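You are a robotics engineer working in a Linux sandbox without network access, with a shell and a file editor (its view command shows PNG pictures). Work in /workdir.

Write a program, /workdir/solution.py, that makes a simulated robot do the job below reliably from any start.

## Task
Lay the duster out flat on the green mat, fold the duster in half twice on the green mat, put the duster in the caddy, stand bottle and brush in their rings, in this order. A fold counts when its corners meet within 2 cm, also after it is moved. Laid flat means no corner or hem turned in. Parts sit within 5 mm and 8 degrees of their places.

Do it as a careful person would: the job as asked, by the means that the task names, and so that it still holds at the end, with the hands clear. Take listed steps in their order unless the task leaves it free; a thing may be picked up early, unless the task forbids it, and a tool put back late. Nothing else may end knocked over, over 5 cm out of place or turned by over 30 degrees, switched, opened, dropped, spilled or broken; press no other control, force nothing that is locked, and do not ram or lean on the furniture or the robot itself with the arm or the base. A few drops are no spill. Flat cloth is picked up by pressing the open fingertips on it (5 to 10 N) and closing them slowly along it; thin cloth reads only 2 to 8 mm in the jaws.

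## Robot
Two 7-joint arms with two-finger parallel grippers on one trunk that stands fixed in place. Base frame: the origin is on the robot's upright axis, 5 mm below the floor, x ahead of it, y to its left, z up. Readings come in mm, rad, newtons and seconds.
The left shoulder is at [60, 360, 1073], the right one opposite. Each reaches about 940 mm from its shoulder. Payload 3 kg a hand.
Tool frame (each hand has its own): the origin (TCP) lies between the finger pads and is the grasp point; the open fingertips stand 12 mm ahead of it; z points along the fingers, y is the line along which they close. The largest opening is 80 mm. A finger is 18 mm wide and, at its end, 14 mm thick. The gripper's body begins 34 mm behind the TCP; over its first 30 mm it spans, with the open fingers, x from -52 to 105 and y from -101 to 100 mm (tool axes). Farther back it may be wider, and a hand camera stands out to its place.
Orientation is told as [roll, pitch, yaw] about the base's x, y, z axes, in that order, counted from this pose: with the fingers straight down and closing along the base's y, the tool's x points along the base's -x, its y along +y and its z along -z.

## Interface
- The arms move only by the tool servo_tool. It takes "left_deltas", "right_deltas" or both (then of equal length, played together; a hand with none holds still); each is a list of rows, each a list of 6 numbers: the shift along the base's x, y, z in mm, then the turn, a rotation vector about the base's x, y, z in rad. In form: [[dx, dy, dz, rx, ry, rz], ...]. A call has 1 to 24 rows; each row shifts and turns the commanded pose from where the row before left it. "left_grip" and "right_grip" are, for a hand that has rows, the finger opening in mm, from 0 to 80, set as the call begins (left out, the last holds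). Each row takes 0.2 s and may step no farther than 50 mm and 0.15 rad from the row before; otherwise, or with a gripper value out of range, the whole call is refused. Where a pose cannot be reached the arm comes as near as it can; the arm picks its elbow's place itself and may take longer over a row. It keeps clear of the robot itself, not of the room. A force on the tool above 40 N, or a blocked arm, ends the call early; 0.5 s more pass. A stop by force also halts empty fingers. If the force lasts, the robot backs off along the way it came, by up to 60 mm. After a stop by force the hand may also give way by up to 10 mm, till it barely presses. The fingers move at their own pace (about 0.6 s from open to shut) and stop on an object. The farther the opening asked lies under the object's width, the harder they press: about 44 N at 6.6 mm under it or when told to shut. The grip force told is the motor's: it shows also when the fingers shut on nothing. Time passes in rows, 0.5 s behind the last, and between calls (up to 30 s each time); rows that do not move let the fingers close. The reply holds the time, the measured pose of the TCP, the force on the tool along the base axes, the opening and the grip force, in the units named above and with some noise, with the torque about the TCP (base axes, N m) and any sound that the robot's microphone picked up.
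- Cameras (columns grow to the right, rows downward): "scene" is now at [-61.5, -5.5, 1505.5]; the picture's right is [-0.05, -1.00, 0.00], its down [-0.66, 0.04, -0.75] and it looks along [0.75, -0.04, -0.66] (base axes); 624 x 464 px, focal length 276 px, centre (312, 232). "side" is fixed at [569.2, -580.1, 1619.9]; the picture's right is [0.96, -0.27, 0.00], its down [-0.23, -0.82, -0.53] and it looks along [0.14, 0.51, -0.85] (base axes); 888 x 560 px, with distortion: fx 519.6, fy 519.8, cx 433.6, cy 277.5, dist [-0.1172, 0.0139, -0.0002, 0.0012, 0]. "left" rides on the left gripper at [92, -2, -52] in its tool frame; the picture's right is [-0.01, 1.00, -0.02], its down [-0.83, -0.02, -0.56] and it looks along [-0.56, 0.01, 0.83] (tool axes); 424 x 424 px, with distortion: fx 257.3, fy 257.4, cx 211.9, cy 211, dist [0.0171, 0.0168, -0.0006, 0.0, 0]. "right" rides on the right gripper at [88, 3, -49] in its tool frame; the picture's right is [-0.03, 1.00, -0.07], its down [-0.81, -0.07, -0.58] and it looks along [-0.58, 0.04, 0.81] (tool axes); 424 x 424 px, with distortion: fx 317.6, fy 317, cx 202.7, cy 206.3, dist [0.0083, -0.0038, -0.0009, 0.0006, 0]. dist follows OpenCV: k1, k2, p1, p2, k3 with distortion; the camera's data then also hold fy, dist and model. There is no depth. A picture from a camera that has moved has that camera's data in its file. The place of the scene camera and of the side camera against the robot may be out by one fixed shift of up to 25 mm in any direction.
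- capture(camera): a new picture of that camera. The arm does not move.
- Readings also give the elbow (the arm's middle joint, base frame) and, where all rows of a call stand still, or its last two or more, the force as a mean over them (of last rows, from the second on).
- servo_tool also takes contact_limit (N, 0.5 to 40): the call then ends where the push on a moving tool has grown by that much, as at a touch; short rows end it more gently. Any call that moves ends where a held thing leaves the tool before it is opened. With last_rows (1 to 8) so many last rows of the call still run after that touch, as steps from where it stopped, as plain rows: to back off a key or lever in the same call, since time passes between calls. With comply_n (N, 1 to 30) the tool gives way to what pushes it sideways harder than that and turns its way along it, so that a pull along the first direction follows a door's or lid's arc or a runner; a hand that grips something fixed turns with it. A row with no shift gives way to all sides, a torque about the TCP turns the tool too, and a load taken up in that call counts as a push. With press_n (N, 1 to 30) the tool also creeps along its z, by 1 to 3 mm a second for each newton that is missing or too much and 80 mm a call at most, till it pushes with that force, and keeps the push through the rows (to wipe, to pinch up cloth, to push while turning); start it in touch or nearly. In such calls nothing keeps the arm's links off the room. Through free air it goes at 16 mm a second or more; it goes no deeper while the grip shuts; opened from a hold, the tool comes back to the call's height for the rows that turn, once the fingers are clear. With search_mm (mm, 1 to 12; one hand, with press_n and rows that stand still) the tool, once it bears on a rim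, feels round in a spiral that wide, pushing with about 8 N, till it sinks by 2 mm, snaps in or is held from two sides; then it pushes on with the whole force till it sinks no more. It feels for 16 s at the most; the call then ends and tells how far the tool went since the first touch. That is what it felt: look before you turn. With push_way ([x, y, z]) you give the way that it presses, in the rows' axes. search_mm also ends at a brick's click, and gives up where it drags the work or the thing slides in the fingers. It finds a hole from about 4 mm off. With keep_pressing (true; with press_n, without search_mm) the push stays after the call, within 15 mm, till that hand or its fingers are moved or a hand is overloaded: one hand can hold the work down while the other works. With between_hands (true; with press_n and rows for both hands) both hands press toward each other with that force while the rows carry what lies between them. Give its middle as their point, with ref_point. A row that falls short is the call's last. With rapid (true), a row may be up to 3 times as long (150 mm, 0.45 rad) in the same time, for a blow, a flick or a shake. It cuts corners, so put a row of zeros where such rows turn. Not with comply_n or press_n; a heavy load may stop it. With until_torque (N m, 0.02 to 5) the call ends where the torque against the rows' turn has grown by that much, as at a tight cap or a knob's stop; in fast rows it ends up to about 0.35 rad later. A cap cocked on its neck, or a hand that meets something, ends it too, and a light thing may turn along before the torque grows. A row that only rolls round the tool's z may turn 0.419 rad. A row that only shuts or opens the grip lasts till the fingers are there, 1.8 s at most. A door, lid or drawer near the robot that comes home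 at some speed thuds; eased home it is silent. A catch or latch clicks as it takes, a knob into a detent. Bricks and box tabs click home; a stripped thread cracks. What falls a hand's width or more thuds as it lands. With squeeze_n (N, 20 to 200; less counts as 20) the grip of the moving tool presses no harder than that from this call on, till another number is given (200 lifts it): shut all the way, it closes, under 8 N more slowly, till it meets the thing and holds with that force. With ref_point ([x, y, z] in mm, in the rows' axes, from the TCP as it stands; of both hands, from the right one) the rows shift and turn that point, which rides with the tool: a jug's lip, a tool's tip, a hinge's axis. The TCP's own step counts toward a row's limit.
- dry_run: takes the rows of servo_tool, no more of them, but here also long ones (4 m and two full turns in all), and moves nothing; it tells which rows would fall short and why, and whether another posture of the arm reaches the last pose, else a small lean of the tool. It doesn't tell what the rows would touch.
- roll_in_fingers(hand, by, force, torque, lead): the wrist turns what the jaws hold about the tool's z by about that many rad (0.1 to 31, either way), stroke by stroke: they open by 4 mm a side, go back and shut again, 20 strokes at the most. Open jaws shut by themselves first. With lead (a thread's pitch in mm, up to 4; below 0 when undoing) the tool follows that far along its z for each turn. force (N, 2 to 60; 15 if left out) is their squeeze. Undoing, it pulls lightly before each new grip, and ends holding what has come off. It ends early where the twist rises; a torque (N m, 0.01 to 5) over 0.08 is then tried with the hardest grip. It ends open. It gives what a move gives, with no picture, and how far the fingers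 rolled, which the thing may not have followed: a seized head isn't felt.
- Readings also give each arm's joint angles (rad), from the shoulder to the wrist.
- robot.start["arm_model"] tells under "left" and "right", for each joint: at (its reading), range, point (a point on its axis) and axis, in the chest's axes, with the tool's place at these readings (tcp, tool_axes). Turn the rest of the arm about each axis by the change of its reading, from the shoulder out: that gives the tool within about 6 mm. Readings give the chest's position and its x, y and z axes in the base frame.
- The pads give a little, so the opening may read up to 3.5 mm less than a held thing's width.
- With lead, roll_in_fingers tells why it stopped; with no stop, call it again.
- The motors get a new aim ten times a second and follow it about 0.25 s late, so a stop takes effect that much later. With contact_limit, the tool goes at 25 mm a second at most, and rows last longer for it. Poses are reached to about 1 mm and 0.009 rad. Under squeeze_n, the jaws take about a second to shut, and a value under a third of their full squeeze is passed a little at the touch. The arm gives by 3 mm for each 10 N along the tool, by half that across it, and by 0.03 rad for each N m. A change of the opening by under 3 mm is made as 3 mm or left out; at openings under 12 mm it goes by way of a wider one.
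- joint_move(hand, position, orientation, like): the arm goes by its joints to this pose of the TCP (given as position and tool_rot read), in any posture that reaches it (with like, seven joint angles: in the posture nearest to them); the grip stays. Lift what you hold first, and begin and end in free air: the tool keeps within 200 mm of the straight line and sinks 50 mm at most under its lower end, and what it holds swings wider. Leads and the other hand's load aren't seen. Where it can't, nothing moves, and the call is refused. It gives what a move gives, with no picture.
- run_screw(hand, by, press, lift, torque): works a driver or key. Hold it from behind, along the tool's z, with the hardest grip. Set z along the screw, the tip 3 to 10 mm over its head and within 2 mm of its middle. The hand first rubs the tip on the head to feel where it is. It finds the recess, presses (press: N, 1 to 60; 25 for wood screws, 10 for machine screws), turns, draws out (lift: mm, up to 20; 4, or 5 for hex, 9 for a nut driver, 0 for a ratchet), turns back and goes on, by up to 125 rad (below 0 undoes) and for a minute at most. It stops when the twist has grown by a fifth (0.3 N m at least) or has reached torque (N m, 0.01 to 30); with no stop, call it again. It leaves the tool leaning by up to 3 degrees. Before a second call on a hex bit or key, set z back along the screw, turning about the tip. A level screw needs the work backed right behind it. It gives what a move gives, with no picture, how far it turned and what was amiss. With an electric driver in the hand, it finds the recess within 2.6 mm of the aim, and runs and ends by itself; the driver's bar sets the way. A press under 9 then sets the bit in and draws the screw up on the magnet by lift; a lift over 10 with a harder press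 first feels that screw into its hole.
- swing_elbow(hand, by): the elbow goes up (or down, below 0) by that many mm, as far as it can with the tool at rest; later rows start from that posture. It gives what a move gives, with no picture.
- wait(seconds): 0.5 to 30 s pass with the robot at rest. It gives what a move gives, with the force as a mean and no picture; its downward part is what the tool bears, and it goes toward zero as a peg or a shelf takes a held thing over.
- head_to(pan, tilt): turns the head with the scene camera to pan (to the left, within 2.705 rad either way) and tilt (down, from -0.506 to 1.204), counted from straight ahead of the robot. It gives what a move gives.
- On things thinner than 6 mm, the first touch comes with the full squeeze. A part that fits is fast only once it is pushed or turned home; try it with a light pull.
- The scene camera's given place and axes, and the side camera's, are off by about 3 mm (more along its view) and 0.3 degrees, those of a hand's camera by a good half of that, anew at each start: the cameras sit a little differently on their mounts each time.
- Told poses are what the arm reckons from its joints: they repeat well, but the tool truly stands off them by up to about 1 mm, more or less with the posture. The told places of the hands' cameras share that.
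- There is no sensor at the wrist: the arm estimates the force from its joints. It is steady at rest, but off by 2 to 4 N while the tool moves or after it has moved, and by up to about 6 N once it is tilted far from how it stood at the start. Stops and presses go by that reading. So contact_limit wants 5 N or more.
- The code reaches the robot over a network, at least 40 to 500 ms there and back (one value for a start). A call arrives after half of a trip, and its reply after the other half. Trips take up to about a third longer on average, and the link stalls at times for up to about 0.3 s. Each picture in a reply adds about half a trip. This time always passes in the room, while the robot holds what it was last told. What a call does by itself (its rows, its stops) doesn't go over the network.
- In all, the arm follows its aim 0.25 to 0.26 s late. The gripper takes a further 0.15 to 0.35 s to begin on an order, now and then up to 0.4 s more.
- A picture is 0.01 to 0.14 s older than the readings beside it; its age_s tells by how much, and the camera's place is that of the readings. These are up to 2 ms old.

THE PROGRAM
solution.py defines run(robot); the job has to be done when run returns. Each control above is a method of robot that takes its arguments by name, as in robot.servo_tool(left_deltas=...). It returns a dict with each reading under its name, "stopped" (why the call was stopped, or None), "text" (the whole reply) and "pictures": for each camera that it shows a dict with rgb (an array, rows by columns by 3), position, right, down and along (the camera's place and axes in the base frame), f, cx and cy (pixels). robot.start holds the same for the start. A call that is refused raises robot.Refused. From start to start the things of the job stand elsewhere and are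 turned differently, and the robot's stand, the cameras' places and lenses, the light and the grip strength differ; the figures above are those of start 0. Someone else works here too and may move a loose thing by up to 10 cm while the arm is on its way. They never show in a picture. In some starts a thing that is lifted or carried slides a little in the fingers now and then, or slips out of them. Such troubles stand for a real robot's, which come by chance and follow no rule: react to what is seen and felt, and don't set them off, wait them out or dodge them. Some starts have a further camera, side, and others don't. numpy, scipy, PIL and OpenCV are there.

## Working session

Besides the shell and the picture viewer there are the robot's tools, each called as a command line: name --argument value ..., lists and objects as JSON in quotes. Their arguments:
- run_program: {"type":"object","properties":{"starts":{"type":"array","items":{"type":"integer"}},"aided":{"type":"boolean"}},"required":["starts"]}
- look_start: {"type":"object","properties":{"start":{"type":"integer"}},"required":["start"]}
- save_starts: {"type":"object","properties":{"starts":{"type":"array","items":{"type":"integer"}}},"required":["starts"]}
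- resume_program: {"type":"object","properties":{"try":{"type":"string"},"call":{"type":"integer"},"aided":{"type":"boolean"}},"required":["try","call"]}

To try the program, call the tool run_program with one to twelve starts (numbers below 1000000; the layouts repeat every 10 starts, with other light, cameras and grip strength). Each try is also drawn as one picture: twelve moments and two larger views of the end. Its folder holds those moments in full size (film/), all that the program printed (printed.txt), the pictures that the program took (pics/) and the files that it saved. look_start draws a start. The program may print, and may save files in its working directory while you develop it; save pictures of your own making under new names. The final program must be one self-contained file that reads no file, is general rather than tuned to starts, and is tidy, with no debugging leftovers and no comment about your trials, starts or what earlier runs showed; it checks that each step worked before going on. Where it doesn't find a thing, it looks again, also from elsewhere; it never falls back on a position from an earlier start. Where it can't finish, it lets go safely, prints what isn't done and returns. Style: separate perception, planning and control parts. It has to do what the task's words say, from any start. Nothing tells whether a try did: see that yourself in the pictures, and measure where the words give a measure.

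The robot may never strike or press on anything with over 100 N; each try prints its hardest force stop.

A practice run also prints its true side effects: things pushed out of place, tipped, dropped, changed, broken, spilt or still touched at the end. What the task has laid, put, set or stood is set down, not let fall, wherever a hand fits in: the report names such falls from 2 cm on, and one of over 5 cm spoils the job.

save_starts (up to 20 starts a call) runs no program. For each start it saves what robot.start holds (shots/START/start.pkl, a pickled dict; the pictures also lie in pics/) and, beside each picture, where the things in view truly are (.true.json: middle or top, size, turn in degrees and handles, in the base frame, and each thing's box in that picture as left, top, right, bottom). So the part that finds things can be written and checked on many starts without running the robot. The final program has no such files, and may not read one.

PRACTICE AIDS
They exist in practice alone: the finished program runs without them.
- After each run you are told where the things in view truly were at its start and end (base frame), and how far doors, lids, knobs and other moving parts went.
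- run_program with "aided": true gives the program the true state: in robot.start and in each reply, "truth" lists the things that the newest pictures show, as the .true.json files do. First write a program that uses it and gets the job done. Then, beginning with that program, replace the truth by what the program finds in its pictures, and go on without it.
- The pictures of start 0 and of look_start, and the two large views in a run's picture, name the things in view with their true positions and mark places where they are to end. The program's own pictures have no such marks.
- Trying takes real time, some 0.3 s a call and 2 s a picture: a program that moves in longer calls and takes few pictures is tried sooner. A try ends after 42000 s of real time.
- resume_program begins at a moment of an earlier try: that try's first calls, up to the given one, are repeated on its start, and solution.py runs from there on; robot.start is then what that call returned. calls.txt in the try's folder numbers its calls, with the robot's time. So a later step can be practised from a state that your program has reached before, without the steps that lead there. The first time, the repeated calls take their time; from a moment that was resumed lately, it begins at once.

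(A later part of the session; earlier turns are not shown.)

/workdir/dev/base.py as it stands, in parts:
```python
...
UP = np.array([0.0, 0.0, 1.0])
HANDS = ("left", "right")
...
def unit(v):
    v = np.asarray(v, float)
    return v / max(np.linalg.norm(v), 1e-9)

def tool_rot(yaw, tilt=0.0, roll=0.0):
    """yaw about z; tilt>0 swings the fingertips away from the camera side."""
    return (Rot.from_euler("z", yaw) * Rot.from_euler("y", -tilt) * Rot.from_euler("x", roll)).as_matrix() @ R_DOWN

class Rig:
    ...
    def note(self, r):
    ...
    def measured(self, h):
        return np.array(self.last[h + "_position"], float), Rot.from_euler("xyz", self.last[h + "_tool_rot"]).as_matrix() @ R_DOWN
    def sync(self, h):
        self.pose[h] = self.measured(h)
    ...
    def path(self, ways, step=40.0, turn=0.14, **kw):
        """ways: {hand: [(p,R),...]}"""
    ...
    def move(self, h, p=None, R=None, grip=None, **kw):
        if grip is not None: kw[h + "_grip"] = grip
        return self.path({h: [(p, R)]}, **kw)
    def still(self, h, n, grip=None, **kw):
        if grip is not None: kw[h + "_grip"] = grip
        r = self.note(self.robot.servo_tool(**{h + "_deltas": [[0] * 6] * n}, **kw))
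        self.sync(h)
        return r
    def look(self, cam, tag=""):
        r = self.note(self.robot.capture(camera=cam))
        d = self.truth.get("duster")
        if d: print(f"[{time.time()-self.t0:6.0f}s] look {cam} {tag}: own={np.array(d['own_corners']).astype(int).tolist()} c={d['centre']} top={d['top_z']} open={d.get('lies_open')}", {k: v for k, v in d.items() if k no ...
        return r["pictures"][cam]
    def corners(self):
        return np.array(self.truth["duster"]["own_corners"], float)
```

```bash
cd /workdir; ls runs/002_start0 runs/002_start0/*/; cat runs/002_start0/calls.txt | cut -c1-150; grep -v '^left_\|^chest\|^head\|^right_' runs/002_start0/printed.txt | cut -c1-400 | head -24; cat > dev/mont.py <<'EOF'
import sys,glob,cv2,numpy as np
def mont(files,out,cols=4,w=450,label=True):
    ims=[]
    for f in files:
        im=cv2.imread(f) if isinstance(f,str) else f
        s=w/im.shape[1]
        im=cv2.resize(im,None,fx=s,fy=s,interpolation=cv2.INTER_AREA if s<1 else cv2.INTER_CUBIC)
        if label and isinstance(f,str): cv2.putText(im,f.split('/')[-1][:-4],(3,14),0,0.5,(0,255,255),1)
        ims.append(im)
    rows=[]
    for i in range(0,len(ims),cols):
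        r=ims[i:i+cols]; h=max(x.shape[0] for x in r)
        row=np.zeros((h,w*cols,3),np.uint8)
        for k,x in enumerate(r): row[:x.shape[0],k*w:k*w+min(w,x.shape[1])]=x[:,:w]
        rows.append(row)
    cv2.imwrite(out,np.vstack(rows))
if __name__=='__main__':
    mont(sys.argv[4:],sys.argv[1],int(sys.argv[2]),int(sys.argv[3]))
EOF
python3 dev/mont.py tmp/a.png 3 600 runs/002_start0/pics/*.png
```

```text
runs/002_start0:
calls.txt
film
film.png
pics
printed.txt
solution.py

runs/002_start0/film/:
00_0s.png
01_0s.png
02_5s.png
03_5s.png
04_16s.png
05_16s.png
06_21s.png
07_21s.png
08_21s.png
09_21s.png
10_24s.png
11_24s.png

runs/002_start0/pics/:
000_left.json
000_left.png
000_right.json
000_right.png
000_scene.json
000_scene.png
000_side.json
000_side.png
002_right.json
002_right.png
004_right.json
004_right.png
009_right.json
009_right.png
012_right.json
012_right.png
014_right.json
014_right.png
015_side.json
015_side.png
018_right.json
018_right.png
019_side.json
019_side.png
020_scene.json
020_scene.png
022_side.json
022_side.png
1 2.2 s servo_tool
2 2.3 s capture
3 4.2 s servo_tool
4 4.3 s capture
5 5.3 s servo_tool
6 7.3 s servo_tool
7 8.7 s servo_tool
8 8.7 s capture
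9 15.7 s servo_tool
10 15.8 s capture
11 17.4 s servo_tool
12 17.4 s capture
13 17.5 s capture
14 20.9 s servo_tool
15 21.0 s capture
16 21.1 s capture
17 21.2 s capture
18 23.8 s wait
19 23.9 s capture
<class 'list'> ['Refused', 'start']
[     2s real, 2.2s] over right p=[737.0, -392.9, 944.8] cmd=[ 737.  -392.9  944.8] rot=[0.005, 0.298, 0.004] F=[-2.6, 0.4, 0.3] w=80.0 gf=0.0 q=[-0.026, 0.726, -0.03, 1.278, 0.01, 1.436, -0.056] stop=None pics=[]
time_s: 2.2
right joints allow a turn about the tool's z of: [2.269, -3.84]
['stopped', 'text', 'time_s', 'left_position', 'left_tool_rot', 'left_ft_force', 'left_moment', 'left_gripper_width', 'left_finger_force', 'left_joint angles', 'left_elbow', 'right_position', 'right_tool_rot', 'right_ft_force', 'right_moment', 'right_gripper_width', 'right_finger_force', 'right_joint angles', 'right_elbow', "right joints allow a turn about the tool's z of", 'chest position', 'ches
[     2s] look right : own=[[747, -414, 747], [868, -434, 748], [732, -291, 749], [609, -460, 749]] c=[757.0, -393.0, 763.0] top=804.0 open=0.36 {}
[     3s real, 4.2s] above right p=[621.9, -453.7, 825.6] cmd=[ 621.9 -453.7  825.6] rot=[-0.005, -0.001, 0.398] F=[-1.4, -1.7, 0.2] w=40.0 gf=0.0 q=[-0.183, 0.457, 0.017, 2.147, -0.023, 0.534, -0.546] stop=None pics=[]
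[     4s] look right : own=[[747, -414, 747], [868, -434, 748], [732, -291, 749], [609, -460, 749]] c=[757.0, -393.0, 763.0] top=804.0 open=0.36 {}
[     5s real, 5.3s] near right p=[623.2, -453.7, 774.5] cmd=[ 623.2 -453.7  774.5] rot=[-0.005, 0.001, 0.398] F=[-1.7, -1.3, 1.0] w=40.0 gf=0.0 q=[-0.18, 0.581, 0.014, 2.114, -0.028, 0.445, -0.543] stop=None pics=[]
[     9s real, 7.3s] touch right p=[623.4, -453.7, 761.7] cmd=[ 623.4 -453.7  761.7] rot=[-0.003, -0.001, 0.398] F=[-1.3, -1.1, 1.8] w=40.0 gf=0.0 q=[-0.182, 0.613, 0.016, 2.103, -0.028, 0.422, -0.543] stop=stopped in row 7 (right hand): the force on the tool changed by as much as was asked; the commanded pose now lies on the row's line, as far along as the tool got pics=[]
time_s: 7.3
right joints allow a turn about the tool's z of: [3.316, -3.665]
stopped in row 7 (right hand): the force on the tool changed by as much as was asked; the commanded pose now lies on the row's line, as far along as the tool got
[    12s real, 8.7s] press right p=[623.5, -453.7, 760.8] cmd=[ 623.5 -453.7  760.8] rot=[-0.003, -0.003, 0.398] F=[-0.3, -1.4, 7.5] w=40.0 gf=0.0 q=[-0.183, 0.614, 0.016, 2.105, -0.026, 0.417, -0.545] stop=None pics=[]
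time_s: 8.7
right joints allow a turn about the tool's z of: [3.316, -3.665]
[    12s] look right : own=[[747, -414, 748], [868, -434, 748], [732, -290, 749], [610, -460, 752]] c=[757.0, -393.0, 763.0] top=803.0 open=0.36 {}
[    30s real, 15.7s] shut right p=[623.8, -453.6, 760.7] cmd=[ 623.8 -453.6  760.7] rot=[-0.002, -0.003, 0.4] F=[-2.7, -1.6, 7.8] w=3.8 gf=12.9 q=[-0.185, 0.616, 0.019, 2.103, -0.026, 0.421, -0.546] stop=None pics=[]
time_s: 15.7
right joints allow a turn about the tool's z of: [3.316, -3.665]
[    31s] look right : own=[[747, -414, 747], [868, -434, 748], [732, -290, 749], [611, -459, 757]] c=[755.0, -393.0, 763.0] top=802.0 open=0.34 {}
[    36s real, 17.4s] lift right p=[621.5, -453.8, 841.5] cmd=[ 621.5 -453.8  841.5] rot=[-0.002, -0.003, 0.398] F=[-1.8, -0.8, 0.1] w=3.8 gf=11.9 q=[-0.192, 0.421, 0.026, 2.152, -0.019, 0.565, -0.552] stop=None pics=[]
[    37s] look right : own=[[742, -419, 748], [868, -434, 748], [731, -288, 749], [609, -460, 838]] c=[753.0, -395.0, 768.0] top=838.0 open=0.34 {}
[    38s] look side : own=[[742, -419, 748], [868, -434, 748], [731, -288, 749], [609, -459, 838]] c=[753.0, -395.0, 768.0] top=838.0 open=0.34 {}
```

View /workdir/tmp/a.png

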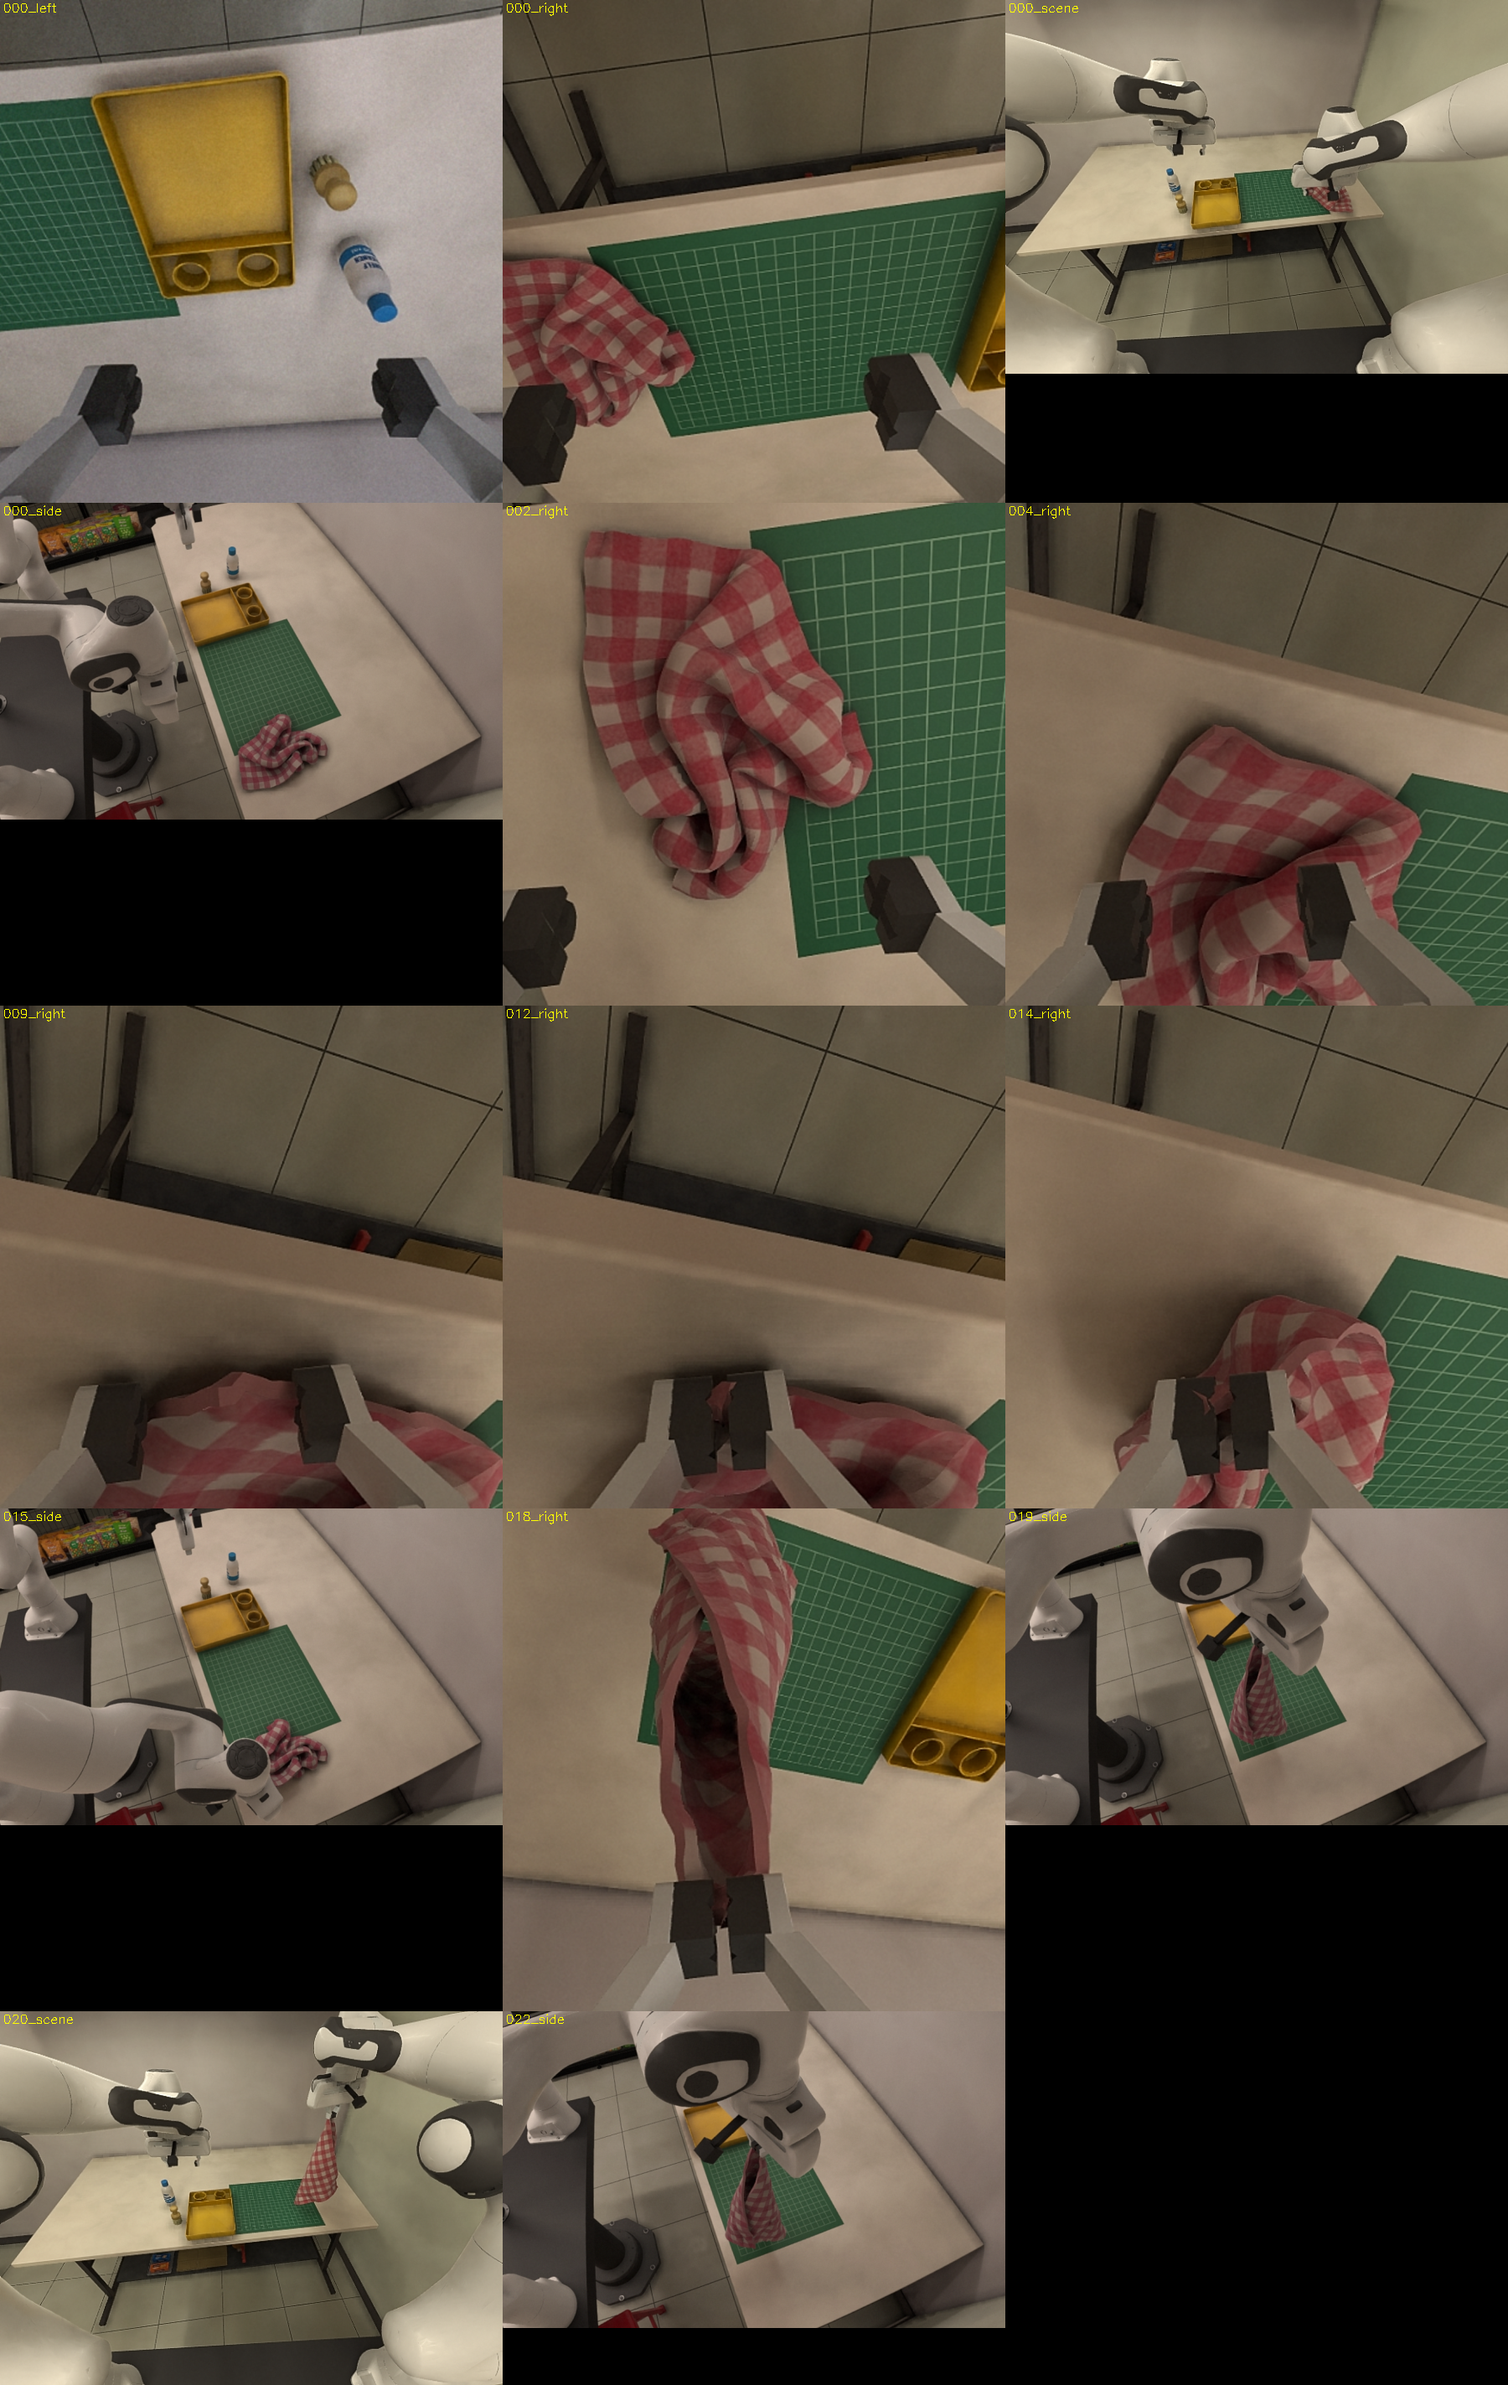

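```bash
cd /workdir/dev && cat >> base.py <<'EOF'

SHOULDER = {"left": np.array([60.0, 360.0, 1073.0]), "right": np.array([60.0, -360.0, 1073.0])}

def stretch(h, p, R):
    z = R[:, 2]
    d = np.asarray(p, float) - 207.0 * z - SHOULDER[h]
    a = d @ z
    return np.hypot(np.linalg.norm(d - a * z) - 88.0, a)

def bearing(h, p):
    d = np.asarray(p, float)[:2] - SHOULDER[h][:2]
    return np.arctan2(d[1], d[0])

def lean_rot(h, p, yaw, lean):
    b = bearing(h, p)
    return Rot.from_rotvec(-lean * np.array([-np.sin(b), np.cos(b), 0])).as_matrix() @ tool_rot(yaw)

def reach_rot(h, p, yaw, lim=705):
    for lean in np.arange(0, 1.3, 0.05):
        R = lean_rot(h, p, yaw, lean)
        if stretch(h, p, R) < lim: break
    return R

def fit_yaw(h, p, yaw):
    """the same yaw, wrapped into the wrist's range"""
    mid = bearing(h, p) + (0.785 if h == "right" else -0.785)
    return (yaw - mid + np.pi) % (2 * np.pi) - np.pi + mid

def yaw_of(h, p, R):
    z = R[:, 2]
    ax = np.cross(z, -UP)
    S = Rot.from_rotvec(unit(ax) * np.arctan2(np.linalg.norm(ax), -z[2])).as_matrix() @ R
    return fit_yaw(h, p, np.arctan2(-S[1, 0], -S[0, 0]))

def travel(g, goals, **kw):
    """goals {h:(p,R)}: straight line, turning the way the wrist allows"""
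    ways = {}
    for h, (p, R) in goals.items():
        p0, R0 = g.pose[h]
        p = np.asarray(p, float)
        y0, y1 = yaw_of(h, p0, R0), yaw_of(h, p, R)
        l0 = Rot.from_matrix(R0 @ tool_rot(y0).T).as_rotvec(); l1 = Rot.from_matrix(R @ tool_rot(y1).T).as_rotvec()
        ways[h] = [(p0 + (p - p0) * t, Rot.from_rotvec(l0 + (l1 - l0) * t).as_matrix() @ tool_rot(y0 + (y1 - y0) * t)) for t in (1/3, 2/3, 1)]
    return g.path(ways, **kw)

def both_still(g, hs, n, grip=None, **kw):
    for h in hs:
        kw[h + "_deltas"] = [[0] * 6] * n
        if grip is not None: kw[h + "_grip"] = grip
    r = g.note(g.robot.servo_tool(**kw))
    for h in hs: g.sync(h)
    return r

def brief(g, hs, tag):
    r = g.last
    print(f"[{time.time()-g.t0:5.0f}s/{r['time_s']:.1f}] {tag}: " + " | ".join(f"{h} p={r[h+'_position']} F={r[h+'_ft_force']} w={r[h+'_gripper_width']} gf={r[h+'_finger_force']}" for h in hs), (r["stopped"] or "")[:90], flush=True)

def pinch(g, goals, zt, opening=40, slow=True, hover=90):
    hs = list(goals)
    travel(g, {h: ([p[0], p[1], zt + hover], R) for h, (p, R) in goals.items()}, **{h + "_grip": opening for h in hs})
    g.path({h: [([p[0], p[1], zt + 28], R)] for h, (p, R) in goals.items()})
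    g.path({h: [([p[0], p[1], zt + 5], R)] for h, (p, R) in goals.items()}, step=4, contact_limit=6)
    both_still(g, hs, 3, press_n=7); brief(g, hs, "pressed")
    if slow: both_still(g, hs, 2, grip=0, press_n=7)
    else: both_still(g, hs, 2, grip=0)
    brief(g, hs, "shut")

def cam_pose(g, h, eye, target, yaw):
    """tool pose that puts the hand camera at eye, looking at target"""
    pic = g.robot.start["pictures"].get(h) if h not in g.__dict__.setdefault("mount", {}) else None
    if h not in g.mount:
        pic = g.look(h)
        p, R = g.measured(h)
        g.mount[h] = (R.T @ (pic["position"] - p), R.T @ pic["along"])
    off, al = g.mount[h]
    R = tool_rot(yaw)
    a, b = R @ al, unit(np.asarray(target, float) - eye)
    ax = np.cross(a, b)
    R = Rot.from_rotvec(unit(ax) * np.arctan2(np.linalg.norm(ax), a @ b)).as_matrix() @ R
    return np.asarray(eye, float) - R @ off, R

def project(pic, P):
    d = np.asarray(P, float) - np.asarray(pic["position"])
    z = np.maximum(d @ np.asarray(pic["along"]), 1e-3)
    x, y = d @ np.asarray(pic["right"]) / z, d @ np.asarray(pic["down"]) / z
    k1, k2, p1, p2, k3 = pic.get("dist", np.zeros(5))
    r2 = np.minimum(x * x + y * y, 3.0)
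    s = 1 + r2 * (k1 + r2 * (k2 + r2 * k3))
    u = x * s + 2 * p1 * x * y + p2 * (r2 + 2 * x * x)
    v = y * s + p1 * (r2 + 2 * y * y) + 2 * p2 * x * y
    return np.stack([pic["f"] * u + pic["cx"], pic.get("fy", pic["f"]) * v + pic["cy"]], -1)

def ortho(pic, c, z, half=240, res=1.0):
    t = np.arange(half, -half, -res)
    P = np.stack(np.broadcast_arrays(c[0] + t[:, None], c[1] + t[None, :], z), -1)
    uv = project(pic, P).astype(np.float32)
    return cv2.remap(np.ascontiguousarray(pic["rgb"]), uv[..., 0], uv[..., 1], cv2.INTER_LINEAR)

def survey(g, c, zt, name, h="right", H=380):
    c = np.array([c[0], c[1], zt])
    b = bearing(h, c)
    for back in range(0, 400, 10):
        p, R = cam_pose(g, h, c + [-back * np.cos(b), -back * np.sin(b), H], c, b)
        if stretch(h, p, R) < 700: break
    travel(g, {h: (p, R)}, **{h + "_grip": 80})
    pic = g.look(h, name)
    im = ortho(pic, c, zt + 4)[..., ::-1].copy()
    for i, q in enumerate(g.corners()):
        e = np.asarray(pic["position"]); q = e + (q - e) * (zt + 4 - e[2]) / (q[2] - e[2])
        uv = (int(240 - (q[1] - c[1])), int(240 - (q[0] - c[0])))
        cv2.circle(im, uv, 4, (255, 255, 0), 1); cv2.putText(im, str(i), (uv[0] + 5, uv[1]), 0, 0.5, (255, 255, 0))
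    g.n += 1
    cv2.imwrite(f"v{g.n:02d}_{name}.png", im)
    return pic

def mat_frame(g):
    m = g.truth["green mat_top"]
    a = np.radians(m["yaw"] + 90)
    o = np.array(m["top"]); u = np.array([np.cos(a), np.sin(a), 0]); v = np.array([-np.sin(a), np.cos(a), 0])
    return (lambda x, y, z=0: o + x * u + y * v + z * UP), a, o[2]
EOF
cat > e2.py <<'EOF'
def ang(v): return np.arctan2(v[1], v[0])
def near_yaw(h, p, yaw, pref=0.0):
    b = bearing(h, p) + pref
    return (yaw - b + np.pi / 2) % np.pi - np.pi / 2 + b

def run(robot):
    g = Rig(robot)
    M, a, zt = mat_frame(g)
    c = np.array(g.truth["duster"]["centre"])
    travel(g, {"left": ([450, 330, 1050], tool_rot(-0.5))})
    survey(g, c, zt, "heap")
    C = g.corners()
    d = unit((c - C[2]) * [1, 1, 0])
    p = C[2] + 12 * d
    y = near_yaw("right", p, ang(d), -0.6)
    pinch(g, {"right": (p, reach_rot("right", p, y))}, zt)
    g.move("right", g.pose["right"][0] + [0, 20, 40], step=20)
    q = M(-130, 170, 40)
    travel(g, {"right": (q, reach_rot("right", q, a - 0.9))}, step=25)
    g.move("right", M(-130, 170, 18), step=20)
    g.still("right", 2, grip=40)
    g.move("right", M(-130, 170, 100))
    survey(g, M(0, 0), zt, "dragged")
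    C = g.corners(); c = np.array(g.truth["duster"]["centre"])
    goals = {}
    for h, i, pref in (("left", 2, -0.6), ("right", 3, 0.6)):
        d = unit((c - C[i]) * [1, 1, 0]); p = C[i] + 12 * d
        goals[h] = (p, reach_rot(h, p, near_yaw(h, p, ang(d), pref)))
    travel(g, {"right": (goals["right"][0] + [0, 0, 120], goals["right"][1])})
    pinch(g, goals, zt)
    W = 145
    def at(x, z, w=W):
        return {"left": (M(x, 30 + w, z), reach_rot("left", M(x, 30 + w, z), a - 0.785)), "right": (M(x, 30 - w, z), reach_rot("right", M(x, 30 - w, z), a + 0.785))}
    g.path({h: [(g.pose[h][0] + [0, 0, 60], None)] for h in HANDS}, step=20)
    travel(g, at(-100, 380, 135), step=30); brief(g, HANDS, "up"); g.look("scene")
    travel(g, at(-100, 380), step=30); brief(g, HANDS, "up"); g.look("scene"); g.look("side")
    travel(g, at(90, 340), step=25); brief(g, HANDS, "out"); g.look("side")
    pts = [at(70, 270), at(0, 170), at(-80, 80), at(-150, 30), at(-160, 18)]
    g.path({h: [w[h] for w in pts] for h in HANDS}, step=25); brief(g, HANDS, "laid"); g.look("side")
    both_still(g, HANDS, 2, grip=40)
    g.path({h: [(g.pose[h][0] + [0, 0, 80], None)] for h in HANDS}, step=20)
    travel(g, {"left": ([450, 330, 1050], tool_rot(-0.5))})
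    survey(g, M(0, 0), zt, "laid")
EOF
cat base.py e2.py > ../solution.py
```

```text
(no output)
```

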